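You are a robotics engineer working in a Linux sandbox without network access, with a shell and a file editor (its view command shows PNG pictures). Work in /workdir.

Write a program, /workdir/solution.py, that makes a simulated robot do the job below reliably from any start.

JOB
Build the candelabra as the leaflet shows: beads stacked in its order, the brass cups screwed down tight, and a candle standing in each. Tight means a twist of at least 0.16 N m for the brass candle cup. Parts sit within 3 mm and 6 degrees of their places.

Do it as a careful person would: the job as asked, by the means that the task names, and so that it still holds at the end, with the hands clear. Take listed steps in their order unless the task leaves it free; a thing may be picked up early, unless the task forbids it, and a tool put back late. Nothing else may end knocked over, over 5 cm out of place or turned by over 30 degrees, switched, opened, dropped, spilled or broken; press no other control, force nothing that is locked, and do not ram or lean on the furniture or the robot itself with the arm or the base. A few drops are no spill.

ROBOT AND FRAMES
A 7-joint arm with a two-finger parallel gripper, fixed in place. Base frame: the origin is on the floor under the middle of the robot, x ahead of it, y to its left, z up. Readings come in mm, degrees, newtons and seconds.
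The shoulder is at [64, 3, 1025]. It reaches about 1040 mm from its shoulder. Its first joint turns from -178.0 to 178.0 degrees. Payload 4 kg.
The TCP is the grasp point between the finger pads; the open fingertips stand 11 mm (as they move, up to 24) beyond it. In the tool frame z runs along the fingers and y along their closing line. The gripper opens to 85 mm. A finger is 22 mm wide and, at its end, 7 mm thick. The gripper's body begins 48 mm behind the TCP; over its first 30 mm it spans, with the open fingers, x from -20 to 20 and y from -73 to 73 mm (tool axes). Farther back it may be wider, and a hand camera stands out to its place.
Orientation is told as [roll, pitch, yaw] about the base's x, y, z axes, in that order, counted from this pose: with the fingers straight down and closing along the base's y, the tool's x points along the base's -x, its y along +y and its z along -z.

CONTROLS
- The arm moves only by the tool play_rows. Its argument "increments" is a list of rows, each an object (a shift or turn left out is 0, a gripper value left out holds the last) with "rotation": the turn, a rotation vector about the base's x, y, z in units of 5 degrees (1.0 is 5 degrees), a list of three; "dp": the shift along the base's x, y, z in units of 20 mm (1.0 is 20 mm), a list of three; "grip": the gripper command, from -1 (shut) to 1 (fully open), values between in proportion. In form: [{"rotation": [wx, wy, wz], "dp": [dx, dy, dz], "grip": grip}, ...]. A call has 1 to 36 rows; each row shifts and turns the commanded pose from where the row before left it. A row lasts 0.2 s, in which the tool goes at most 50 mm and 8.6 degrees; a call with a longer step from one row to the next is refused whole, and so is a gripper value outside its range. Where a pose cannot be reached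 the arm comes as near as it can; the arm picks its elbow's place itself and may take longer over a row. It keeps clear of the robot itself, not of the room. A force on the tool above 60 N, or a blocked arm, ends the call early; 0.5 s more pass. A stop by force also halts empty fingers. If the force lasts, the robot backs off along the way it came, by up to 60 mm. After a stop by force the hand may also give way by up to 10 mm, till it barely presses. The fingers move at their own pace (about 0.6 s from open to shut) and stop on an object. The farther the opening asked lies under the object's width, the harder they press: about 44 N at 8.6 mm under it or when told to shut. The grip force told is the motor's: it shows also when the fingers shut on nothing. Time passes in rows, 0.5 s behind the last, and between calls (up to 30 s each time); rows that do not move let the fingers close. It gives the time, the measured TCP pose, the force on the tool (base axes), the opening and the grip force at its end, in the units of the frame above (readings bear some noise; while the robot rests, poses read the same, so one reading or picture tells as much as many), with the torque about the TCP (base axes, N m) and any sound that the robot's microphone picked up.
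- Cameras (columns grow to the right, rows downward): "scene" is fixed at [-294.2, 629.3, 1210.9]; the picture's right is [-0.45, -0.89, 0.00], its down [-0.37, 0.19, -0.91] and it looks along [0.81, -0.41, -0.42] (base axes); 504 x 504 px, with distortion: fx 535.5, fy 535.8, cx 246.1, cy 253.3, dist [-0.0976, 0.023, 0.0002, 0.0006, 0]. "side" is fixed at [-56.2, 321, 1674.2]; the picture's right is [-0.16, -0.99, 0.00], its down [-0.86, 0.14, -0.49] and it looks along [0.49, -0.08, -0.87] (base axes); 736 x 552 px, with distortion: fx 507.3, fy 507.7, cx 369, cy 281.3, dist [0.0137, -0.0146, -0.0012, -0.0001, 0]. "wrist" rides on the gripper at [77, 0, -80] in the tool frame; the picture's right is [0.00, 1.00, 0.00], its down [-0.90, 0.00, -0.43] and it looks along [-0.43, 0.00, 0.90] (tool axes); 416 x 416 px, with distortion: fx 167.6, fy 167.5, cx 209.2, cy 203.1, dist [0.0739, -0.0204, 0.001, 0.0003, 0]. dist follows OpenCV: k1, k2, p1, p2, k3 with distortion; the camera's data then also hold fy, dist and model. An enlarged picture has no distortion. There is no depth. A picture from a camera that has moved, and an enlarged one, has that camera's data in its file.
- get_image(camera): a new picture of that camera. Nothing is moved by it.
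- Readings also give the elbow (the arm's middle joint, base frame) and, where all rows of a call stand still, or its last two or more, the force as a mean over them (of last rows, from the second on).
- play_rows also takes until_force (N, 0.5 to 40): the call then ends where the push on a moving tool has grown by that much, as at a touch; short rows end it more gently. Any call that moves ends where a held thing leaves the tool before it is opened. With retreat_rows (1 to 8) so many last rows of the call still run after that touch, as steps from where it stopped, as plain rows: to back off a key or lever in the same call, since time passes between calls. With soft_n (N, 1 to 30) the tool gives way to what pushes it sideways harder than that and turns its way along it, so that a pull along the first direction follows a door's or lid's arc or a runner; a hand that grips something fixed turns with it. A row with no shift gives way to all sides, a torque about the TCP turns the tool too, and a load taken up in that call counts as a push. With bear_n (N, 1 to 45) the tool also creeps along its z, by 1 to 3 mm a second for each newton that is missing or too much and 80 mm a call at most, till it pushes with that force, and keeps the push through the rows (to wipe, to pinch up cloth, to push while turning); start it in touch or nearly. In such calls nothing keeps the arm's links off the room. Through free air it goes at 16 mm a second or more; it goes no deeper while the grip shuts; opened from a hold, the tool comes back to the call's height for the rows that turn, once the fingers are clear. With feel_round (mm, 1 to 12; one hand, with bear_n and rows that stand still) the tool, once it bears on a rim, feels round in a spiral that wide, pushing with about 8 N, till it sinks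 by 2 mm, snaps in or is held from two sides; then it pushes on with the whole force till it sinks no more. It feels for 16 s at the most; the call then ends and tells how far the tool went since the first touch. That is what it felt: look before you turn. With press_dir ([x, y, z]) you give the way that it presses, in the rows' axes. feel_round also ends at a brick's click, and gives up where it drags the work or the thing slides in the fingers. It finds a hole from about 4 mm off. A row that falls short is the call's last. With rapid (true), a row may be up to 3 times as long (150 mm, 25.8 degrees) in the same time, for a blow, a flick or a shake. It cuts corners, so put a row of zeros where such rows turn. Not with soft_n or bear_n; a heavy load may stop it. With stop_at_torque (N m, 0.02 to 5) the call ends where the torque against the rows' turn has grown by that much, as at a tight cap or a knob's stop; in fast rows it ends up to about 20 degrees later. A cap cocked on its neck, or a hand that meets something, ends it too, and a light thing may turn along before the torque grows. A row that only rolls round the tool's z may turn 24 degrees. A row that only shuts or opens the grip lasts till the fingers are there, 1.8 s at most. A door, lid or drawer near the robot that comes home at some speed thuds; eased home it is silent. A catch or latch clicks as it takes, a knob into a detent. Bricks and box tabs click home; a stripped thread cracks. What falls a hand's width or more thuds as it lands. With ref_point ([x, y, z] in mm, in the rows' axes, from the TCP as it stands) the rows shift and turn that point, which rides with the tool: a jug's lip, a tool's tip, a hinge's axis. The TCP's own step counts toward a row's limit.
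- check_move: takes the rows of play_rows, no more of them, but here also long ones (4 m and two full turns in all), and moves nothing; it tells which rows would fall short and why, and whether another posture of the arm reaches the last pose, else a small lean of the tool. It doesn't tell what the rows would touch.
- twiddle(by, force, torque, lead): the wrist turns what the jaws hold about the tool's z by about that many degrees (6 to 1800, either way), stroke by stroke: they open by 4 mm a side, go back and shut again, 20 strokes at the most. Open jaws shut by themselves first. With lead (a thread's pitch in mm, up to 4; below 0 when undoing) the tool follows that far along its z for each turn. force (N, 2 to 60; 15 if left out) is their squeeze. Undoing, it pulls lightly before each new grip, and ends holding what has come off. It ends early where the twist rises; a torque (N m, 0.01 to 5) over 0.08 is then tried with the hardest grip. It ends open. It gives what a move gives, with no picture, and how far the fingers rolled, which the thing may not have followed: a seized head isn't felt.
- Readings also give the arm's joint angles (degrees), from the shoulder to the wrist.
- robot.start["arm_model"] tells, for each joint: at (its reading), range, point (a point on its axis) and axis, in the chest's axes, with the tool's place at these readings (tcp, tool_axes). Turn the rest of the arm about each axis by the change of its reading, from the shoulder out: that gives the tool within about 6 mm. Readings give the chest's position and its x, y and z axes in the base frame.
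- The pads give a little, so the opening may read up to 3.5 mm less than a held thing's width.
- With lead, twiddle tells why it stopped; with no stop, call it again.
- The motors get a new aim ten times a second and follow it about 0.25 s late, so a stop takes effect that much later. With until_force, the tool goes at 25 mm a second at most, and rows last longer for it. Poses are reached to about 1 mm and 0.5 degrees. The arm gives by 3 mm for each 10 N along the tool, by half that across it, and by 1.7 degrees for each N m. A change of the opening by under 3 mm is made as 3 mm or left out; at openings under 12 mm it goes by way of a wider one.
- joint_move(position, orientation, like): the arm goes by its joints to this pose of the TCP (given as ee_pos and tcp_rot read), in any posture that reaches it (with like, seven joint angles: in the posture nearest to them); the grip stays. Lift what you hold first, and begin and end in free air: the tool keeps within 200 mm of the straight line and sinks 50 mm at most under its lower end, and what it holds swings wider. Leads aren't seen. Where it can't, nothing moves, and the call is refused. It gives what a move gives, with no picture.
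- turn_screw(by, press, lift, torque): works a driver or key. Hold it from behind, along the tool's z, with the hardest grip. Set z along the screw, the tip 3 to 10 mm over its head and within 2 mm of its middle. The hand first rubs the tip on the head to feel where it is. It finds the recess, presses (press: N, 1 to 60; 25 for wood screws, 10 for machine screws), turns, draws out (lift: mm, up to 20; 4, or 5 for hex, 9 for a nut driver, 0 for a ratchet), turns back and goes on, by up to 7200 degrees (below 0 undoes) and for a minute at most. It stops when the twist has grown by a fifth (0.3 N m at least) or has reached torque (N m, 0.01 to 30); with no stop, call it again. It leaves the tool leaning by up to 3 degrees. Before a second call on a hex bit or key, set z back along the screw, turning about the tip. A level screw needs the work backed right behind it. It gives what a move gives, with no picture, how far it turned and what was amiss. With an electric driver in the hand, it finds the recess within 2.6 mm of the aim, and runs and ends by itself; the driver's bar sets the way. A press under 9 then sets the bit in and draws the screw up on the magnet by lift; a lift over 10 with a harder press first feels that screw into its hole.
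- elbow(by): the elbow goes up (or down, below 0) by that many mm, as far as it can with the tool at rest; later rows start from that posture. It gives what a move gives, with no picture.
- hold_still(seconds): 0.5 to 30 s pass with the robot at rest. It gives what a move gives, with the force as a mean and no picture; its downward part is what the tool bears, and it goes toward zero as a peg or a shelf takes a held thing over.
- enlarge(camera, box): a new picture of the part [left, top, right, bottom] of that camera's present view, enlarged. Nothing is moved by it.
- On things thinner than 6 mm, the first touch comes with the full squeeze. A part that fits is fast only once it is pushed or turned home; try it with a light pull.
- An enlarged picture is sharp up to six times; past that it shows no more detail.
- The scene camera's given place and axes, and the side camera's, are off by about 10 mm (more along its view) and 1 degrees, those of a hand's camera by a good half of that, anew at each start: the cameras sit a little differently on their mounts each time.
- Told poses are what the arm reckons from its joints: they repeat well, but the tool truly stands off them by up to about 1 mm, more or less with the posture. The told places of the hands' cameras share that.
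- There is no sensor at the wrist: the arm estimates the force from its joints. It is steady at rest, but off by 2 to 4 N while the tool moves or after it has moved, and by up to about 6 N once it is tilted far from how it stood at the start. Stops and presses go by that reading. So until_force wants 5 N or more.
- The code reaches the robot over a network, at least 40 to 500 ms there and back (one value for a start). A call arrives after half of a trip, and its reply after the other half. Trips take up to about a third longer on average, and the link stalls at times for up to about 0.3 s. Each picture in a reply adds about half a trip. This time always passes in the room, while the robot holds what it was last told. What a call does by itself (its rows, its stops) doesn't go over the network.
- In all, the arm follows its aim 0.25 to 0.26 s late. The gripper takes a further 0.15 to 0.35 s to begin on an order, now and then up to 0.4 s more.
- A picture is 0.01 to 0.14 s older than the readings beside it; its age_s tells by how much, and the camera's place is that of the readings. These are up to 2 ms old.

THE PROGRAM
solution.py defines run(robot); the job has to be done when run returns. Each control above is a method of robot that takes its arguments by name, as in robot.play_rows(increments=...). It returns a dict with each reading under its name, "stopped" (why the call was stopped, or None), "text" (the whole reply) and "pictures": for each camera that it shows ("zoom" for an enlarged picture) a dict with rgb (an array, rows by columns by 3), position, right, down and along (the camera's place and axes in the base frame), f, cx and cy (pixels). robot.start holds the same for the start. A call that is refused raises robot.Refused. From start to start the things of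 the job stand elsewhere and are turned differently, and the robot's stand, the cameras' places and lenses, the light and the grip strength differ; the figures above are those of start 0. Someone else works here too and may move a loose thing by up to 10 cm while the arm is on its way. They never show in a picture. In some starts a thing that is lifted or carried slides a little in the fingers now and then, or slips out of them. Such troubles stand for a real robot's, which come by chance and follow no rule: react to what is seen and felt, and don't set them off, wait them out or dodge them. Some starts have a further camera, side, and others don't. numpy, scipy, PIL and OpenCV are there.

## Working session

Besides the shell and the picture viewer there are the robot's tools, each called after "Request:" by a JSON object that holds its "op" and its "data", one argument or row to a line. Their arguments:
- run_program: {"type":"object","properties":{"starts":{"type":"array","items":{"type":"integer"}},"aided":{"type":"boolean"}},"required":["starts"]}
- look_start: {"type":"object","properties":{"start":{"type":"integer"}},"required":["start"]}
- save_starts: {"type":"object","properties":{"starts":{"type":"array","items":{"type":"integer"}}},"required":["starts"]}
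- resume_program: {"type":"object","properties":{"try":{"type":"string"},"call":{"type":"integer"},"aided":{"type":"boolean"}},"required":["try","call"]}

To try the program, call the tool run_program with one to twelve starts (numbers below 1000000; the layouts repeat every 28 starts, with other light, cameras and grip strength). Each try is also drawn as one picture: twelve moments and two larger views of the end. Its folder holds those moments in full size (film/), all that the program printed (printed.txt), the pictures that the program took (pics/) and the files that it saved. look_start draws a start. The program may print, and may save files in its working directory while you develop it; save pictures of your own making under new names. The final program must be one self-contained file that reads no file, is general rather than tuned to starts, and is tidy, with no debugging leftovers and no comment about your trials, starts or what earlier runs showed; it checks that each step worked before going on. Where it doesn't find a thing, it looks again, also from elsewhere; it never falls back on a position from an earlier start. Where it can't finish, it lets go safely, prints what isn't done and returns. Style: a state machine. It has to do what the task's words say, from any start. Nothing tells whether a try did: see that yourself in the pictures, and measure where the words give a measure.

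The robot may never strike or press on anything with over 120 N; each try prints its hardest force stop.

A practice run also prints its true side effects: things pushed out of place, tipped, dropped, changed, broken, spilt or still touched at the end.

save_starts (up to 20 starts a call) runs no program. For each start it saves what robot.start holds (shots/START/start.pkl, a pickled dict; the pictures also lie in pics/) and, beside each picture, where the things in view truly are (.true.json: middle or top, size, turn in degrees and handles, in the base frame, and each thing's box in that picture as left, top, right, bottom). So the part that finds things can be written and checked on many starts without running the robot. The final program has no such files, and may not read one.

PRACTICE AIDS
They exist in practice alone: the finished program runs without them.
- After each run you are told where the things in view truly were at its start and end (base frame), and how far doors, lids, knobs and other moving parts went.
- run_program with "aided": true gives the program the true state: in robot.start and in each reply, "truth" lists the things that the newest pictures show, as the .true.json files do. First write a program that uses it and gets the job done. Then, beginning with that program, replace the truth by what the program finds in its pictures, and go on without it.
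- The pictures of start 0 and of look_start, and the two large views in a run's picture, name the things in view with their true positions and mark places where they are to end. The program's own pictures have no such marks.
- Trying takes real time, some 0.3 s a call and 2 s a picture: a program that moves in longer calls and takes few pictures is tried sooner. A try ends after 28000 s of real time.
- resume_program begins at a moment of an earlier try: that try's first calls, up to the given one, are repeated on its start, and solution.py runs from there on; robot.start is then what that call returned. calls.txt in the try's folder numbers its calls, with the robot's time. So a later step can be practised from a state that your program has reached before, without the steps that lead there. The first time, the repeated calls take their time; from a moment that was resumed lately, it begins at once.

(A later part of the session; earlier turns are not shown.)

Request:
{"op": "run_program", "data": {
  "starts": [170,172,173,175,176,177,179,180,181,183,184,190]
}}

```text
start 170: the program ran to its end; ended at 1213 s after 710 calls; force stops 0; side effects: none; picture: runs/042_start170/film.png
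truly, at the start (base frame, mm): candelabra base middle [616.0, 237.0, 827.0], turned -62.0 degrees; teal cone bead middle [789.0, 81.0, 761.0], turned 53.0 degrees; yellow ball bead middle [831.0, -39.0, 763.0], turned 10.0 degrees; red disc bead middle [204.0, 363.0, 757.0], turned 38.0 degrees; purple hexagon bead middle [482.0, 145.0, 759.0], turned -65.0 degrees; pink ball bead middle [263.0, 400.0, 763.0], turned 132.0 degrees; green cube bead middle [920.0, 63.0, 762.0], turned 55.0 degrees; orange disc bead middle [226.0, 483.0, 753.0], turned -17.0 degrees; blue ball bead middle [614.0, 418.0, 763.0], turned 82.0 degrees; red cone bead middle [612.0, -1.0, 761.0], turned -47.0 degrees; yellow cube bead middle [411.0, 528.0, 762.0], turned -121.0 degrees; blue disc bead middle [738.0, -169.0, 755.0], turned -72.0 degrees; white hexagon bead middle [540.0, 496.0, 759.0], turned -84.0 degrees; candle middle [543.0, 134.0, 805.0], turned -45.0 degrees; candle middle [582.0, 95.0, 805.0], turned -45.0 degrees; candle middle [621.0, 57.0, 805.0], turned -45.0 degrees
truly, at the end (base frame, mm): candelabra base middle [615.0, 237.0, 827.0], turned -62.0 degrees; teal cone bead middle [568.0, 325.0, 793.0], turned 83.0 degrees; yellow ball bead middle [568.0, 325.0, 819.0], turned 44.0 degrees; red disc bead middle [568.0, 325.0, 841.0], turned -54.0 degrees; purple hexagon bead middle [615.0, 237.0, 791.0], turned -63.0 degrees; pink ball bead middle [614.0, 236.0, 815.0], turned 109.0 degrees; green cube bead middle [615.0, 236.0, 842.0], turned 28.0 degrees; orange disc bead middle [615.0, 237.0, 863.0], turned -98.0 degrees; blue ball bead middle [615.0, 236.0, 885.0], turned 73.0 degrees; red cone bead middle [662.0, 148.0, 793.0], turned -62.0 degrees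; yellow cube bead middle [662.0, 148.0, 818.0], turned -152.0 degrees; blue disc bead middle [662.0, 148.0, 839.0], turned -44.0 degrees; white hexagon bead middle [662.0, 148.0, 857.0], turned -123.0 degrees; candle middle [568.0, 325.0, 915.0], turned -17.0 degrees; candle middle [662.0, 148.0, 933.0], turned -29.0 degrees; candle middle [615.0, 237.0, 965.0], turned -17.0 degrees
done: teal cone on the short rod
done: purple hexagon on the tall rod
done: red cone on the medium rod
done: yellow ball on the short rod
done: pink ball on the tall rod
pick, yellow cube on the medium rod: it has been moved
look, yellow cube on the medium rod: it has been moved
done: yellow cube on the medium rod
done: red disc on the short rod
done: green cube on the tall rod
done: blue disc on the medium rod
done: orange disc on the tall rod
done: white hexagon on the medium rod
done: blue ball on the tall rod
done: cup on the short rod
done: cup on the medium rod
done: cup on the tall rod
done: candle on the short rod
done: candle on the medium rod
done: candle on the tall rod
The candelabra is built.

start 172: the program ran to its end; ended at 1301 s after 733 calls; force stops 0; side effects: none; picture: runs/042_start172/film.png
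truly, at the start (base frame, mm): candelabra base middle [565.0, 429.0, 827.0], turned 154.0 degrees; teal cone bead middle [380.0, 237.0, 761.0], turned -95.0 degrees; yellow ball bead middle [610.0, 175.0, 763.0], turned 19.0 degrees; red disc bead middle [178.0, 361.0, 753.0], turned -69.0 degrees; purple hexagon bead middle [561.0, 225.0, 759.0], turned -144.0 degrees; pink ball bead middle [228.0, 573.0, 763.0], turned 66.0 degrees; green cube bead middle [787.0, 197.0, 762.0], turned 109.0 degrees; orange disc bead middle [454.0, 318.0, 757.0], turned -159.0 degrees; blue ball bead middle [491.0, 266.0, 763.0], turned -43.0 degrees; red cone bead middle [849.0, 118.0, 761.0], turned 16.0 degrees; yellow cube bead middle [273.0, 505.0, 762.0], turned 94.0 degrees; blue disc bead middle [531.0, 74.0, 757.0], turned 36.0 degrees; white hexagon bead middle [232.0, 302.0, 755.0], turned 7.0 degrees; candle middle [472.0, 205.0, 805.0], turned -45.0 degrees; candle middle [511.0, 166.0, 805.0], turned -45.0 degrees; candle middle [550.0, 127.0, 805.0], turned -45.0 degrees
truly, at the end (base frame, mm): candelabra base middle [565.0, 429.0, 827.0], turned 154.0 degrees; teal cone bead middle [654.0, 385.0, 793.0], turned 147.0 degrees; yellow ball bead middle [654.0, 385.0, 819.0], turned 55.0 degrees; red disc bead middle [654.0, 385.0, 841.0], turned 89.0 degrees; purple hexagon bead middle [565.0, 429.0, 791.0], turned -88.0 degrees; pink ball bead middle [565.0, 429.0, 815.0], turned 39.0 degrees; green cube bead middle [565.0, 429.0, 842.0], turned 153.0 degrees; orange disc bead middle [565.0, 429.0, 863.0], turned -137.0 degrees; blue ball bead middle [565.0, 429.0, 885.0], turned -38.0 degrees; red cone bead middle [475.0, 474.0, 793.0], turned 33.0 degrees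; yellow cube bead middle [475.0, 474.0, 818.0], turned 63.0 degrees; blue disc bead middle [475.0, 474.0, 839.0], turned 51.0 degrees; white hexagon bead middle [475.0, 474.0, 857.0], turned -85.0 degrees; candle middle [654.0, 384.0, 915.0], turned -28.0 degrees; candle middle [475.0, 473.0, 933.0], turned 3.0 degrees; candle middle [564.0, 429.0, 965.0], turned -25.0 degrees
done: teal cone on the short rod
done: purple hexagon on the tall rod
done: red cone on the medium rod
done: yellow ball on the short rod
done: pink ball on the tall rod
done: yellow cube on the medium rod
done: red disc on the short rod
done: green cube on the tall rod
done: blue disc on the medium rod
done: orange disc on the tall rod
done: white hexagon on the medium rod
done: blue ball on the tall rod
done: cup on the short rod
done: cup on the medium rod
done: cup on the tall rod
done: candle on the short rod
done: candle on the medium rod
done: candle on the tall rod
The candelabra is built.

start 173: the program ran to its end; ended at 1454 s after 869 calls; force stops 0; side effects: none; picture: runs/042_start173/film.png
truly, at the start (base frame, mm): candelabra base middle [639.0, 403.0, 827.0], turned 121.0 degrees; teal cone bead middle [642.0, -34.0, 757.0], turned 113.0 degrees; yellow ball bead middle [806.0, -82.0, 763.0], turned -114.0 degrees; red disc bead middle [385.0, 225.0, 753.0], turned 27.0 degrees; purple hexagon bead middle [617.0, 221.0, 759.0], turned -160.0 degrees; pink ball bead middle [484.0, 169.0, 763.0], turned -145.0 degrees; green cube bead middle [894.0, -29.0, 757.0], turned -105.0 degrees; orange disc bead middle [337.0, 476.0, 757.0], turned -78.0 degrees; blue ball bead middle [238.0, 424.0, 763.0], turned -167.0 degrees; red cone bead middle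 [1020.0, 43.0, 752.0], turned 149.0 degrees; yellow cube bead middle [533.0, 233.0, 762.0], turned -80.0 degrees; blue disc bead middle [827.0, 162.0, 757.0], turned -116.0 degrees; white hexagon bead middle [482.0, 554.0, 759.0], turned -91.0 degrees; candle middle [578.0, 170.0, 805.0], turned -45.0 degrees; candle middle [617.0, 131.0, 805.0], turned -45.0 degrees; candle middle [656.0, 92.0, 805.0], turned -45.0 degrees
truly, at the end (base frame, mm): candelabra base middle [639.0, 403.0, 827.0], turned 121.0 degrees; teal cone bead middle [689.0, 317.0, 793.0], turned 103.0 degrees; yellow ball bead middle [690.0, 317.0, 819.0], turned -75.0 degrees; red disc bead middle [689.0, 317.0, 841.0], turned 87.0 degrees; purple hexagon bead middle [639.0, 402.0, 791.0], turned 0.0 degrees; pink ball bead middle [639.0, 403.0, 815.0], turned -136.0 degrees; green cube bead middle [638.0, 403.0, 842.0], turned -150.0 degrees; orange disc bead middle [639.0, 403.0, 863.0], turned -107.0 degrees; blue ball bead middle [639.0, 403.0, 885.0], turned 143.0 degrees; red cone bead middle [588.0, 489.0, 793.0], turned 107.0 degrees; yellow cube bead middle [588.0, 489.0, 818.0], turned -59.0 degrees; blue disc bead middle [588.0, 489.0, 839.0], turned -55.0 degrees; white hexagon bead middle [587.0, 489.0, 857.0], turned -120.0 degrees; candle middle [689.0, 316.0, 915.0], turned -31.0 degrees; candle middle [588.0, 489.0, 933.0], turned -22.0 degrees; candle middle [638.0, 403.0, 965.0], turned -21.0 degrees
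done: teal cone on the short rod
done: purple hexagon on the tall rod
done: red cone on the medium rod
done: yellow ball on the short rod
done: pink ball on the tall rod
done: yellow cube on the medium rod
done: red disc on the short rod
pick, green cube on the tall rod: stopped in row 3: the held thing left the tool; the commanded pose is now the measured one
done: green cube on the tall rod
done: blue disc on the medium rod
done: orange disc on the tall rod
done: white hexagon on the medium rod
done: blue ball on the tall rod
done: cup on the short rod
done: cup on the medium rod
done: cup on the tall rod
done: candle on the short rod
done: candle on the medium rod
done: candle on the tall rod
The candelabra is built.

start 175: the program ran to its end; ended at 1211 s after 688 calls; force stops 0; side effects: none; picture: runs/042_start175/film.png
truly, at the start (base frame, mm): candelabra base middle [651.0, -33.0, 827.0], turned -90.0 degrees; teal cone bead middle [545.0, -140.0, 761.0], turned -175.0 degrees; yellow ball bead middle [730.0, -228.0, 763.0], turned 18.0 degrees; red disc bead middle [581.0, 189.0, 757.0], turned -50.0 degrees; purple hexagon bead middle [645.0, -390.0, 759.0], turned 71.0 degrees; pink ball bead middle [744.0, -29.0, 763.0], turned -91.0 degrees; green cube bead middle [432.0, -429.0, 762.0], turned -14.0 degrees; orange disc bead middle [658.0, 266.0, 757.0], turned 86.0 degrees; blue ball bead middle [653.0, 182.0, 763.0], turned -155.0 degrees; red cone bead middle [526.0, -374.0, 761.0], turned 100.0 degrees; yellow cube bead middle [567.0, 97.0, 762.0], turned 158.0 degrees; blue disc bead middle [469.0, -298.0, 757.0], turned 107.0 degrees; white hexagon bead middle [633.0, 381.0, 755.0], turned -73.0 degrees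; candle middle [491.0, -87.0, 805.0], turned -90.0 degrees; candle middle [491.0, -142.0, 805.0], turned -90.0 degrees; candle middle [491.0, -197.0, 805.0], turned -90.0 degrees
truly, at the end (base frame, mm): candelabra base middle [652.0, -32.0, 827.0], turned -90.0 degrees; teal cone bead middle [652.0, 68.0, 793.0], turned -94.0 degrees; yellow ball bead middle [653.0, 69.0, 819.0], turned 30.0 degrees; red disc bead middle [653.0, 68.0, 841.0], turned -37.0 degrees; purple hexagon bead middle [652.0, -31.0, 791.0], turned 89.0 degrees; pink ball bead middle [652.0, -32.0, 815.0], turned -84.0 degrees; green cube bead middle [652.0, -32.0, 842.0], turned -2.0 degrees; orange disc bead middle [652.0, -32.0, 863.0], turned 72.0 degrees; blue ball bead middle [652.0, -32.0, 885.0], turned -172.0 degrees; red cone bead middle [651.0, -132.0, 793.0], turned 143.0 degrees; yellow cube bead middle [652.0, -132.0, 818.0], turned 89.0 degrees; blue disc bead middle [652.0, -132.0, 839.0], turned 125.0 degrees; white hexagon bead middle [652.0, -132.0, 857.0], turned -151.0 degrees; candle middle [652.0, 68.0, 915.0], turned -45.0 degrees; candle middle [651.0, -132.0, 933.0], turned -60.0 degrees; candle middle [652.0, -32.0, 965.0], turned -62.0 degrees
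done: teal cone on the short rod
done: purple hexagon on the tall rod
carry, red cone on the medium rod: stopped in row 13: the held thing left the tool; the commanded pose is now the measured one
done: red cone on the medium rod
done: yellow ball on the short rod
done: pink ball on the tall rod
done: yellow cube on the medium rod
done: red disc on the short rod
done: green cube on the tall rod
done: blue disc on the medium rod
done: orange disc on the tall rod
done: white hexagon on the medium rod
done: blue ball on the tall rod
done: cup on the short rod
done: cup on the medium rod
pick, cup on the tall rod: the jaws closed to 0.0 mm
look, cup on the tall rod: it has been moved
done: cup on the tall rod
done: candle on the short rod
done: candle on the medium rod
done: candle on the tall rod
The candelabra is built.

start 176: the program ran to its end; ended at 1430 s after 896 calls; force stops 0; side effects: none; picture: runs/042_start176/film.png
truly, at the start (base frame, mm): candelabra base middle [615.0, 375.0, 827.0], turned -46.0 degrees; teal cone bead middle [519.0, 113.0, 760.0], turned -65.0 degrees; yellow ball bead middle [724.0, 377.0, 763.0], turned 37.0 degrees; red disc bead middle [433.0, 483.0, 757.0], turned -138.0 degrees; purple hexagon bead middle [480.0, 320.0, 759.0], turned 178.0 degrees; pink ball bead middle [288.0, 511.0, 763.0], turned -75.0 degrees; green cube bead middle [867.0, 21.0, 753.0], turned -46.0 degrees; orange disc bead middle [578.0, 538.0, 757.0], turned 18.0 degrees; blue ball bead middle [346.0, 406.0, 763.0], turned -155.0 degrees; red cone bead middle [783.0, 134.0, 761.0], turned -9.0 degrees; yellow cube bead middle [352.0, 638.0, 762.0], turned 41.0 degrees; blue disc bead middle [432.0, 200.0, 754.0],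 turned 85.0 degrees; white hexagon bead middle [298.0, 618.0, 759.0], turned 63.0 degrees; candle middle [537.0, 225.0, 805.0], turned -46.0 degrees; candle middle [575.0, 185.0, 805.0], turned -46.0 degrees; candle middle [613.0, 145.0, 805.0], turned -46.0 degrees
truly, at the end (base frame, mm): candelabra base middle [615.0, 375.0, 827.0], turned -47.0 degrees; teal cone bead middle [546.0, 448.0, 793.0], turned 113.0 degrees; yellow ball bead middle [546.0, 448.0, 819.0], turned 47.0 degrees; red disc bead middle [546.0, 448.0, 841.0], turned 174.0 degrees; purple hexagon bead middle [615.0, 375.0, 791.0], turned -166.0 degrees; pink ball bead middle [615.0, 375.0, 815.0], turned -89.0 degrees; green cube bead middle [614.0, 374.0, 842.0], turned 43.0 degrees; orange disc bead middle [614.0, 375.0, 863.0], turned -1.0 degrees; blue ball bead middle [614.0, 374.0, 885.0], turned -168.0 degrees; red cone bead middle [684.0, 302.0, 793.0], turned 12.0 degrees; yellow cube bead middle [683.0, 302.0, 818.0], turned 44.0 degrees; blue disc bead middle [683.0, 302.0, 839.0], turned -71.0 degrees; white hexagon bead middle [683.0, 302.0, 857.0], turned 73.0 degrees; candle middle [546.0, 447.0, 915.0], turned -18.0 degrees; candle middle [683.0, 302.0, 933.0], turned -33.0 degrees; candle middle [614.0, 375.0, 965.0], turned -29.0 degrees
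done: teal cone on the short rod
done: purple hexagon on the tall rod
pick, red cone on the medium rod: the hand didn't get all the way in
done: red cone on the medium rod
done: yellow ball on the short rod
done: pink ball on the tall rod
done: yellow cube on the medium rod
done: red disc on the short rod
done: green cube on the tall rod
done: blue disc on the medium rod
done: orange disc on the tall rod
done: white hexagon on the medium rod
done: blue ball on the tall rod
look, cup on the short rod: it isn't where it was
done: cup on the short rod
done: cup on the medium rod
done: cup on the tall rod
done: candle on the short rod
done: candle on the medium rod
done: candle on the tall rod
The candelabra is built.

start 177: the program ran to its end; ended at 1741 s after 964 calls; force stops 0; side effects: none; picture: runs/042_start177/film.png
truly, at the start (base frame, mm): candelabra base middle [428.0, 436.0, 827.0], turned 140.0 degrees; teal cone bead middle [764.0, 99.0, 761.0], turned 155.0 degrees; yellow ball bead middle [656.0, 183.0, 763.0], turned -14.0 degrees; red disc bead middle [296.0, 297.0, 757.0], turned -148.0 degrees; purple hexagon bead middle [697.0, 243.0, 759.0], turned 43.0 degrees; pink ball bead middle [408.0, 587.0, 763.0], turned 177.0 degrees; green cube bead middle [769.0, 218.0, 762.0], turned 110.0 degrees; orange disc bead middle [288.0, 681.0, 757.0], turned -165.0 degrees; blue ball bead middle [470.0, 549.0, 763.0], turned 156.0 degrees; red cone bead middle [658.0, -10.0, 761.0], turned -133.0 degrees; yellow cube bead middle [352.0, 256.0, 762.0], turned 3.0 degrees; blue disc bead middle [608.0, 132.0, 757.0], turned -89.0 degrees; white hexagon bead middle [150.0, 436.0, 759.0], turned -103.0 degrees; candle middle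 [425.0, 242.0, 805.0], turned -44.0 degrees; candle middle [465.0, 203.0, 805.0], turned -44.0 degrees; candle middle [504.0, 165.0, 805.0], turned -44.0 degrees
truly, at the end (base frame, mm): candelabra base middle [428.0, 436.0, 827.0], turned 140.0 degrees; teal cone bead middle [504.0, 371.0, 793.0], turned 165.0 degrees; yellow ball bead middle [504.0, 371.0, 819.0], turned 2.0 degrees; red disc bead middle [504.0, 371.0, 841.0], turned -129.0 degrees; purple hexagon bead middle [428.0, 436.0, 791.0], turned 80.0 degrees; pink ball bead middle [427.0, 436.0, 815.0], turned 152.0 degrees; green cube bead middle [428.0, 436.0, 842.0], turned 139.0 degrees; orange disc bead middle [427.0, 436.0, 863.0], turned 168.0 degrees; blue ball bead middle [428.0, 436.0, 885.0], turned 159.0 degrees; red cone bead middle [352.0, 500.0, 793.0], turned 1.0 degrees; yellow cube bead middle [352.0, 501.0, 818.0], turned -131.0 degrees; blue disc bead middle [351.0, 501.0, 839.0], turned -51.0 degrees; white hexagon bead middle [352.0, 501.0, 857.0], turned -101.0 degrees; candle middle [504.0, 371.0, 915.0], turned -10.0 degrees; candle middle [351.0, 500.0, 933.0], turned 22.0 degrees; candle middle [427.0, 436.0, 965.0], turned -10.0 degrees
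done: teal cone on the short rod
done: purple hexagon on the tall rod
done: red cone on the medium rod
done: yellow ball on the short rod
done: pink ball on the tall rod
done: yellow cube on the medium rod
done: red disc on the short rod
done: green cube on the tall rod
done: blue disc on the medium rod
done: orange disc on the tall rod
done: white hexagon on the medium rod
done: blue ball on the tall rod
done: cup on the short rod
done: cup on the medium rod
done: cup on the tall rod
done: candle on the short rod
done: candle on the medium rod
done: candle on the tall rod
The candelabra is built.

start 179: the program ran to its end; ended at 1144 s after 731 calls; force stops 0; side effects: none; picture: runs/042_start179/film.png
truly, at the start (base frame, mm): candelabra base middle [572.0, 347.0, 827.0], turned 149.0 degrees; teal cone bead middle [666.0, 65.0, 761.0], turned 48.0 degrees; yellow ball bead middle [678.0, 136.0, 763.0], turned -50.0 degrees; red disc bead middle [115.0, 467.0, 757.0], turned -123.0 degrees; purple hexagon bead middle [421.0, 309.0, 759.0], turned 38.0 degrees; pink ball bead middle [373.0, 512.0, 763.0], turned -56.0 degrees; green cube bead middle [797.0, 187.0, 762.0], turned -169.0 degrees; orange disc bead middle [242.0, 642.0, 757.0], turned 99.0 degrees; blue ball bead middle [472.0, 562.0, 763.0], turned 8.0 degrees; red cone bead middle [387.0, 159.0, 759.0], turned -169.0 degrees; yellow cube bead middle [111.0, 576.0, 758.0], turned 43.0 degrees; blue disc bead middle [653.0, -19.0, 757.0], turned 160.0 degrees; white hexagon bead middle [249.0, 286.0, 755.0], turned -140.0 degrees; candle middle [437.0, 240.0, 805.0], turned -45.0 degrees; candle middle [476.0, 202.0, 805.0], turned -45.0 degrees; candle middle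 [515.0, 163.0, 805.0], turned -45.0 degrees
truly, at the end (base frame, mm): candelabra base middle [572.0, 347.0, 827.0], turned 149.0 degrees; teal cone bead middle [657.0, 296.0, 793.0], turned 89.0 degrees; yellow ball bead middle [658.0, 296.0, 819.0], turned -37.0 degrees; red disc bead middle [658.0, 296.0, 841.0], turned 134.0 degrees; purple hexagon bead middle [572.0, 348.0, 791.0], turned 29.0 degrees; pink ball bead middle [572.0, 348.0, 815.0], turned -76.0 degrees; green cube bead middle [572.0, 348.0, 842.0], turned -121.0 degrees; orange disc bead middle [572.0, 348.0, 863.0], turned 44.0 degrees; blue ball bead middle [472.0, 562.0, 763.0], turned 9.0 degrees; red cone bead middle [486.0, 399.0, 793.0], turned -168.0 degrees; yellow cube bead middle [487.0, 399.0, 818.0], turned -31.0 degrees; blue disc bead middle [486.0, 398.0, 839.0], turned -149.0 degrees; white hexagon bead middle [249.0, 286.0, 755.0], turned -140.0 degrees; candle middle [437.0, 240.0, 805.0], turned -45.0 degrees; candle middle [476.0, 202.0, 805.0], turned -45.0 degrees; candle middle [515.0, 163.0, 805.0], turned -45.0 degrees
done: teal cone on the short rod
done: purple hexagon on the tall rod
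done: red cone on the medium rod
done: yellow ball on the short rod
done: pink ball on the tall rod
done: yellow cube on the medium rod
done: red disc on the short rod
done: green cube on the tall rod
done: blue disc on the medium rod
done: orange disc on the tall rod
search, white hexagon on the medium rod: it isn't found
search, white hexagon on the medium rod: it isn't found
search, white hexagon on the medium rod: it isn't found
search, white hexagon on the medium rod: it isn't found
look, white hexagon on the medium rod: it isn't where it was
look, white hexagon on the medium rod: it isn't where it was
look, white hexagon on the medium rod: it isn't where it was
search, white hexagon on the medium rod: it isn't found
search, white hexagon on the medium rod: it isn't found
search, white hexagon on the medium rod: it isn't found
look, white hexagon on the medium rod: it isn't where it was
search, white hexagon on the medium rod: it isn't found
look, white hexagon on the medium rod: it isn't where it was
search, white hexagon on the medium rod: it isn't found
search, white hexagon on the medium rod: it isn't found
search, white hexagon on the medium rod: it isn't found
search, white hexagon on the medium rod: it isn't found
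search, white hexagon on the medium rod: it isn't found
look, white hexagon on the medium rod: it isn't where it was
search, white hexagon on the medium rod: it isn't found
Not done: white hexagon on the medium rod, blue ball on the tall rod, cup on the short rod, cup on the medium rod, cup on the tall rod, candle on the short rod, candle on the medium rod, candle on the tall rod

start 180: the program ran to its end; ended at 1278 s after 748 calls; force stops 0; side effects: none; picture: runs/042_start180/film.png
truly, at the start (base frame, mm): candelabra base middle [582.0, 376.0, 827.0], turned 138.0 degrees; teal cone bead middle [531.0, 278.0, 761.0], turned 147.0 degrees; yellow ball bead middle [600.0, 233.0, 763.0], turned 13.0 degrees; red disc bead middle [233.0, 397.0, 757.0], turned -126.0 degrees; purple hexagon bead middle [406.0, 361.0, 759.0], turned 32.0 degrees; pink ball bead middle [119.0, 518.0, 763.0], turned 128.0 degrees; green cube bead middle [729.0, 212.0, 762.0], turned -40.0 degrees; orange disc bead middle [328.0, 656.0, 757.0], turned 71.0 degrees; blue ball bead middle [579.0, 583.0, 754.0], turned -153.0 degrees; red cone bead middle [372.0, 299.0, 761.0], turned 132.0 degrees; yellow cube bead middle [166.0, 447.0, 762.0], turned -91.0 degrees; blue disc bead middle [433.0, 205.0, 757.0], turned -61.0 degrees; white hexagon bead middle [487.0, 579.0, 759.0], turned -67.0 degrees; candle middle [441.0, 287.0, 805.0], turned -44.0 degrees; candle middle [481.0, 249.0, 805.0], turned -44.0 degrees; candle middle [520.0, 211.0, 805.0], turned -44.0 degrees
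truly, at the end (base frame, mm): candelabra base middle [581.0, 376.0, 827.0], turned 138.0 degrees; teal cone bead middle [656.0, 308.0, 793.0], turned 107.0 degrees; yellow ball bead middle [656.0, 309.0, 819.0], turned 31.0 degrees; red disc bead middle [655.0, 309.0, 841.0], turned 126.0 degrees; purple hexagon bead middle [582.0, 376.0, 791.0], turned 14.0 degrees; pink ball bead middle [581.0, 376.0, 815.0], turned 74.0 degrees; green cube bead middle [581.0, 376.0, 842.0], turned -43.0 degrees; orange disc bead middle [581.0, 375.0, 863.0], turned 46.0 degrees; blue ball bead middle [582.0, 376.0, 885.0], turned -164.0 degrees; red cone bead middle [508.0, 443.0, 793.0], turned 135.0 degrees; yellow cube bead middle [508.0, 444.0, 818.0], turned -133.0 degrees; blue disc bead middle [508.0, 443.0, 839.0], turned 77.0 degrees; white hexagon bead middle [508.0, 443.0, 857.0], turned -103.0 degrees; candle middle [508.0, 443.0, 933.0], turned -27.0 degrees; candle middle [655.0, 308.0, 915.0], turned -13.0 degrees; candle middle [581.0, 375.0, 965.0], turned -41.0 degrees
done: teal cone on the short rod
done: purple hexagon on the tall rod
thread, red cone on the medium rod: it stopped 2.2 mm into its way in
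done: red cone on the medium rod
done: yellow ball on the short rod
done: pink ball on the tall rod
done: yellow cube on the medium rod
done: red disc on the short rod
done: green cube on the tall rod
done: blue disc on the medium rod
done: orange disc on the tall rod
done: white hexagon on the medium rod
done: blue ball on the tall rod
done: cup on the short rod
done: cup on the medium rod
done: cup on the tall rod
done: candle on the short rod
done: candle on the medium rod
done: candle on the tall rod
The candelabra is built.

start 181: the program ran to its end; ended at 1934 s after 1076 calls; force stops 0; side effects: none; picture: runs/042_start181/film.png
truly, at the start (base frame, mm): candelabra base middle [672.0, 345.0, 827.0], turned -53.0 degrees; teal cone bead middle [868.0, 239.0, 761.0], turned 22.0 degrees; yellow ball bead middle [746.0, -20.0, 756.0], turned -30.0 degrees; red disc bead middle [310.0, 602.0, 757.0], turned 173.0 degrees; purple hexagon bead middle [406.0, 251.0, 758.0], turned 12.0 degrees; pink ball bead middle [427.0, 430.0, 763.0], turned 31.0 degrees; green cube bead middle [605.0, 74.0, 762.0], turned 41.0 degrees; orange disc bead middle [364.0, 308.0, 757.0], turned 150.0 degrees; blue ball bead middle [218.0, 461.0, 763.0], turned -150.0 degrees; red cone bead middle [726.0, 125.0, 761.0], turned 15.0 degrees; yellow cube bead middle [236.0, 397.0, 757.0], turned -132.0 degrees; blue disc bead middle [561.0, 137.0, 757.0], turned -4.0 degrees; white hexagon bead middle [398.0, 649.0, 759.0], turned 177.0 degrees; candle middle [520.0, 267.0, 805.0], turned -43.0 degrees; candle middle [560.0, 229.0, 805.0], turned -43.0 degrees; candle middle [601.0, 192.0, 805.0], turned -43.0 degrees
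truly, at the end (base frame, mm): candelabra base middle [672.0, 345.0, 827.0], turned -54.0 degrees; teal cone bead middle [614.0, 426.0, 793.0], turned 70.0 degrees; yellow ball bead middle [613.0, 426.0, 819.0], turned -4.0 degrees; red disc bead middle [613.0, 426.0, 841.0], turned 147.0 degrees; purple hexagon bead middle [673.0, 345.0, 791.0], turned -110.0 degrees; pink ball bead middle [672.0, 345.0, 815.0], turned 2.0 degrees; green cube bead middle [672.0, 345.0, 842.0], turned 36.0 degrees; orange disc bead middle [672.0, 345.0, 863.0], turned -20.0 degrees; blue ball bead middle [672.0, 345.0, 885.0], turned 140.0 degrees; red cone bead middle [732.0, 264.0, 793.0], turned 25.0 degrees; yellow cube bead middle [732.0, 264.0, 818.0], turned -51.0 degrees; blue disc bead middle [732.0, 265.0, 839.0], turned -28.0 degrees; white hexagon bead middle [732.0, 265.0, 857.0], turned 126.0 degrees; candle middle [672.0, 345.0, 965.0], turned -38.0 degrees; candle middle [613.0, 425.0, 915.0], turned -10.0 degrees; candle middle [732.0, 265.0, 933.0], turned -42.0 degrees
done: teal cone on the short rod
done: purple hexagon on the tall rod
done: red cone on the medium rod
done: yellow ball on the short rod
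done: pink ball on the tall rod
done: yellow cube on the medium rod
done: red disc on the short rod
done: green cube on the tall rod
pick, blue disc on the medium rod: the jaws closed to 0.0 mm
look, blue disc on the medium rod: it has been moved
done: blue disc on the medium rod
carry, orange disc on the tall rod: stopped in row 5: the held thing left the tool; the commanded pose is now the measured one
done: orange disc on the tall rod
done: white hexagon on the medium rod
done: blue ball on the tall rod
done: cup on the short rod
look, cup on the medium rod: it isn't where it was
look, cup on the medium rod: it isn't where it was
look, cup on the medium rod: it isn't where it was
haul, cup on the medium rod: the hand can't get at it
haul, cup on the medium rod: the hand can't get at it
haul, cup on the medium rod: the hand can't get at it
haul, cup on the medium rod: the hand can't get at it
look, cup on the medium rod: it isn't where it was
haul, cup on the medium rod: the hand can't get at it
haul, cup on the medium rod: the hand can't get at it
haul, cup on the medium rod: the hand can't get at it
haul, cup on the medium rod: the hand can't get at it
look, cup on the medium rod: it isn't where it was
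look, cup on the medium rod: it isn't where it was
look, cup on the medium rod: it isn't where it was
done: cup on the medium rod
done: cup on the tall rod
done: candle on the short rod
done: candle on the medium rod
done: candle on the tall rod
The candelabra is built.

start 183: the program ran to its end; ended at 1346 s after 810 calls; force stops 0; side effects: none; picture: runs/042_start183/film.png
truly, at the start (base frame, mm): candelabra base middle [653.0, 322.0, 827.0], turned -45.0 degrees; teal cone bead middle [981.0, 62.0, 757.0], turned 138.0 degrees; yellow ball bead middle [899.0, 13.0, 763.0], turned 26.0 degrees; red disc bead middle [412.0, 409.0, 757.0], turned 3.0 degrees; purple hexagon bead middle [491.0, 173.0, 759.0], turned 164.0 degrees; pink ball bead middle [383.0, 308.0, 763.0], turned -104.0 degrees; green cube bead middle [793.0, 313.0, 762.0], turned 23.0 degrees; orange disc bead middle [485.0, 366.0, 757.0], turned -167.0 degrees; blue ball bead middle [324.0, 282.0, 756.0], turned 112.0 degrees; red cone bead middle [530.0, 75.0, 757.0], turned 171.0 degrees; yellow cube bead middle [598.0, 257.0, 762.0], turned 51.0 degrees; blue disc bead middle [810.0, 148.0, 757.0], turned 64.0 degrees; white hexagon bead middle [189.0, 420.0, 755.0], turned -44.0 degrees; candle middle [578.0, 170.0, 805.0], turned -45.0 degrees; candle middle [617.0, 131.0, 805.0], turned -45.0 degrees; candle middle [656.0, 92.0, 805.0], turned -45.0 degrees
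truly, at the end (base frame, mm): candelabra base middle [653.0, 321.0, 827.0], turned -45.0 degrees; teal cone bead middle [583.0, 392.0, 793.0], turned 91.0 degrees; yellow ball bead middle [582.0, 392.0, 819.0], turned 41.0 degrees; red disc bead middle [582.0, 393.0, 841.0], turned 35.0 degrees; purple hexagon bead middle [653.0, 321.0, 791.0], turned -106.0 degrees; pink ball bead middle [653.0, 321.0, 815.0], turned -121.0 degrees; green cube bead middle [653.0, 321.0, 842.0], turned 44.0 degrees; orange disc bead middle [653.0, 322.0, 863.0], turned 176.0 degrees; blue ball bead middle [653.0, 322.0, 885.0], turned -63.0 degrees; red cone bead middle [723.0, 250.0, 793.0], turned -46.0 degrees; yellow cube bead middle [723.0, 250.0, 818.0], turned 135.0 degrees; blue disc bead middle [723.0, 251.0, 839.0], turned 61.0 degrees; white hexagon bead middle [723.0, 251.0, 857.0], turned 14.0 degrees; candle middle [582.0, 393.0, 915.0], turned -17.0 degrees; candle middle [723.0, 250.0, 933.0], turned -46.0 degrees; candle middle [652.0, 321.0, 965.0], turned -31.0 degrees
done: teal cone on the short rod
carry, purple hexagon on the tall rod: stopped in row 1: the held thing left the tool; the commanded pose is now the measured one
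done: purple hexagon on the tall rod
done: red cone on the medium rod
done: yellow ball on the short rod
done: pink ball on the tall rod
pick, yellow cube on the medium rod: it has been moved
look, yellow cube on the medium rod: it has been moved
done: yellow cube on the medium rod
done: red disc on the short rod
done: green cube on the tall rod
done: blue disc on the medium rod
done: orange disc on the tall rod
done: white hexagon on the medium rod
done: blue ball on the tall rod
done: cup on the short rod
done: cup on the medium rod
done: cup on the tall rod
done: candle on the short rod
done: candle on the medium rod
done: candle on the tall rod
The candelabra is built.

start 184: the program ran to its end; ended at 1434 s after 663 calls; force stops 0; side effects: none; picture: runs/042_start184/film.png
truly, at the start (base frame, mm): candelabra base middle [570.0, 331.0, 827.0], turned -45.0 degrees; teal cone bead middle [692.0, 356.0, 759.0], turned 13.0 degrees; yellow ball bead middle [720.0, 48.0, 763.0], turned 159.0 degrees; red disc bead middle [193.0, 347.0, 754.0], turned -159.0 degrees; purple hexagon bead middle [565.0, -21.0, 757.0], turned 156.0 degrees; pink ball bead middle [434.0, 299.0, 763.0], turned -150.0 degrees; green cube bead middle [862.0, 104.0, 762.0], turned -86.0 degrees; orange disc bead middle [463.0, 532.0, 757.0], turned 20.0 degrees; blue ball bead middle [321.0, 628.0, 763.0], turned -158.0 degrees; red cone bead middle [499.0, 35.0, 757.0], turned -65.0 degrees; yellow cube bead middle [316.0, 514.0, 762.0], turned 108.0 degrees; blue disc bead middle [773.0, 223.0, 757.0], turned -118.0 degrees; white hexagon bead middle [371.0, 406.0, 759.0], turned -170.0 degrees; candle middle [496.0, 179.0, 805.0], turned -45.0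 degrees; candle middle [535.0, 140.0, 805.0], turned -45.0 degrees; candle middle [574.0, 101.0, 805.0], turned -45.0 degrees
truly, at the end (base frame, mm): candelabra base middle [570.0, 331.0, 827.0], turned -45.0 degrees; teal cone bead middle [499.0, 402.0, 793.0], turned 11.0 degrees; yellow ball bead middle [500.0, 402.0, 819.0], turned -154.0 degrees; red disc bead middle [500.0, 402.0, 841.0], turned -143.0 degrees; purple hexagon bead middle [570.0, 331.0, 791.0], turned -45.0 degrees; pink ball bead middle [570.0, 331.0, 815.0], turned -154.0 degrees; green cube bead middle [571.0, 331.0, 842.0], turned -46.0 degrees; orange disc bead middle [570.0, 331.0, 863.0], turned 1.0 degrees; blue ball bead middle [570.0, 331.0, 885.0], turned 161.0 degrees; red cone bead middle [641.0, 260.0, 793.0], turned 79.0 degrees; yellow cube bead middle [640.0, 260.0, 818.0], turned 134.0 degrees; blue disc bead middle [640.0, 260.0, 839.0], turned -98.0 degrees; white hexagon bead middle [640.0, 260.0, 857.0], turned -165.0 degrees; candle middle [500.0, 401.0, 915.0], turned -2.0 degrees; candle middle [640.0, 260.0, 933.0], turned -15.0 degrees; candle middle [570.0, 330.0, 965.0], turned -30.0 degrees
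done: teal cone on the short rod
done: purple hexagon on the tall rod
done: red cone on the medium rod
done: yellow ball on the short rod
done: pink ball on the tall rod
done: yellow cube on the medium rod
done: red disc on the short rod
done: green cube on the tall rod
done: blue disc on the medium rod
done: orange disc on the tall rod
done: white hexagon on the medium rod
done: blue ball on the tall rod
done: cup on the short rod
done: cup on the medium rod
done: cup on the tall rod
done: candle on the short rod
done: candle on the medium rod
done: candle on the tall rod
The candelabra is built.

start 190: the program ran to its end; ended at 1605 s after 790 calls; force stops 0; side effects: none; picture: runs/042_start190/film.png
truly, at the start (base frame, mm): candelabra base middle [435.0, 440.0, 827.0], turned 140.0 degrees; teal cone bead middle [358.0, 202.0, 761.0], turned -130.0 degrees; yellow ball bead middle [665.0, 242.0, 763.0], turned -2.0 degrees; red disc bead middle [184.0, 542.0, 757.0], turned -157.0 degrees; purple hexagon bead middle [581.0, 145.0, 759.0], turned -46.0 degrees; pink ball bead middle [316.0, 303.0, 763.0], turned 88.0 degrees; green cube bead middle [635.0, 65.0, 762.0], turned 7.0 degrees; orange disc bead middle [267.0, 351.0, 757.0], turned -143.0 degrees; blue ball bead middle [167.0, 418.0, 763.0], turned -13.0 degrees; red cone bead middle [755.0, 204.0, 761.0], turned 157.0 degrees; yellow cube bead middle [323.0, 145.0, 753.0], turned 75.0 degrees; blue disc bead middle [409.0, 127.0, 756.0], turned -52.0 degrees; white hexagon bead middle [295.0, 631.0, 759.0], turned -171.0 degrees; candle middle [408.0, 252.0, 805.0], turned -43.0 degrees; candle middle [448.0, 214.0, 805.0], turned -43.0 degrees; candle middle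 [488.0, 176.0, 805.0], turned -43.0 degrees
truly, at the end (base frame, mm): candelabra base middle [435.0, 440.0, 827.0], turned 140.0 degrees; teal cone bead middle [511.0, 376.0, 793.0], turned -40.0 degrees; yellow ball bead middle [511.0, 375.0, 819.0], turned 27.0 degrees; red disc bead middle [511.0, 376.0, 841.0], turned 137.0 degrees; purple hexagon bead middle [435.0, 440.0, 791.0], turned -43.0 degrees; pink ball bead middle [435.0, 440.0, 815.0], turned 72.0 degrees; green cube bead middle [435.0, 440.0, 842.0], turned 49.0 degrees; orange disc bead middle [435.0, 440.0, 863.0], turned 161.0 degrees; blue ball bead middle [435.0, 440.0, 885.0], turned -54.0 degrees; red cone bead middle [359.0, 504.0, 793.0], turned -156.0 degrees; yellow cube bead middle [359.0, 504.0, 818.0], turned 49.0 degrees; blue disc bead middle [359.0, 505.0, 839.0], turned -53.0 degrees; white hexagon bead middle [359.0, 505.0, 857.0], turned 79.0 degrees; candle middle [511.0, 375.0, 915.0], turned -8.0 degrees; candle middle [359.0, 504.0, 933.0], turned 18.0 degrees; candle middle [435.0, 439.0, 965.0], turned -9.0 degrees
carry, teal cone on the short rod: stopped in row 8: the held thing left the tool; the commanded pose is now the measured one
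pick, teal cone on the short rod: it has been moved
look, teal cone on the short rod: it has been moved
done: teal cone on the short rod
done: purple hexagon on the tall rod
carry, red cone on the medium rod: stopped in row 6: the held thing left the tool; the commanded pose is now the measured one
done: red cone on the medium rod
done: yellow ball on the short rod
done: pink ball on the tall rod
done: yellow cube on the medium rod
carry, red disc on the short rod: stopped in row 5: the held thing left the tool; the commanded pose is now the measured one
done: red disc on the short rod
done: green cube on the tall rod
done: blue disc on the medium rod
done: orange disc on the tall rod
done: white hexagon on the medium rod
done: blue ball on the tall rod
done: cup on the short rod
done: cup on the medium rod
done: cup on the tall rod
done: candle on the short rod
done: candle on the medium rod
done: candle on the tall rod
The candelabra is built.
```

```bash
cd /workdir; ls; ls runs | tail -15; wc -l src/*.py; cat runs/042_start179/printed.txt | head -60; ls runs/042_start179 runs/042_start179/pics | head -40
```

```text
__pycache__
dev
mk.sh
pics
runs
shots
solution.py
src
start0
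tmp
040_start159
041_start140
041_start141
042_start170
042_start172
042_start173
042_start175
042_start176
042_start177
042_start179
042_start180
042_start181
042_start183
042_start184
042_start190
   126 src/a_geometry.py
    93 src/b_kit.py
    83 src/c_camera.py
   156 src/d_fit.py
   255 src/e_arm.py
   124 src/f_charts.py
   111 src/g_world.py
   130 src/h_base.py
   220 src/i_find.py
   301 src/j_plan.py
   644 src/k_job.py
  2243 total
done: teal cone on the short rod
done: purple hexagon on the tall rod
done: red cone on the medium rod
done: yellow ball on the short rod
done: pink ball on the tall rod
done: yellow cube on the medium rod
done: red disc on the short rod
done: green cube on the tall rod
done: blue disc on the medium rod
done: orange disc on the tall rod
search, white hexagon on the medium rod: it isn't found
search, white hexagon on the medium rod: it isn't found
search, white hexagon on the medium rod: it isn't found
search, white hexagon on the medium rod: it isn't found
look, white hexagon on the medium rod: it isn't where it was
look, white hexagon on the medium rod: it isn't where it was
look, white hexagon on the medium rod: it isn't where it was
search, white hexagon on the medium rod: it isn't found
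search, white hexagon on the medium rod: it isn't found
search, white hexagon on the medium rod: it isn't found
look, white hexagon on the medium rod: it isn't where it was
search, white hexagon on the medium rod: it isn't found
look, white hexagon on the medium rod: it isn't where it was
search, white hexagon on the medium rod: it isn't found
search, white hexagon on the medium rod: it isn't found
search, white hexagon on the medium rod: it isn't found
search, white hexagon on the medium rod: it isn't found
search, white hexagon on the medium rod: it isn't found
look, white hexagon on the medium rod: it isn't where it was
search, white hexagon on the medium rod: it isn't found
Not done: white hexagon on the medium rod, blue ball on the tall rod, cup on the short rod, cup on the medium rod, cup on the tall rod, candle on the short rod, candle on the medium rod, candle on the tall rod
runs/042_start179:
calls.txt
film
film.png
pics
printed.txt
solution.py

runs/042_start179/pics:
000_scene.json
000_scene.png
000_side.json
000_side.png
000_wrist.json
000_wrist.png
004_wrist.json
004_wrist.png
006_wrist.json
006_wrist.png
009_wrist.json
009_wrist.png
011_zoom.json
011_zoom.png
014_zoom.json
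014_zoom.png
016_zoom.json
016_zoom.png
019_zoom.json
019_zoom.png
020_wrist.json
020_wrist.png
022_zoom.json
022_zoom.png
023_wrist.json
023_wrist.png
026_zoom.json
026_zoom.png
027_wrist.json
027_wrist.png
029_zoom.json
```

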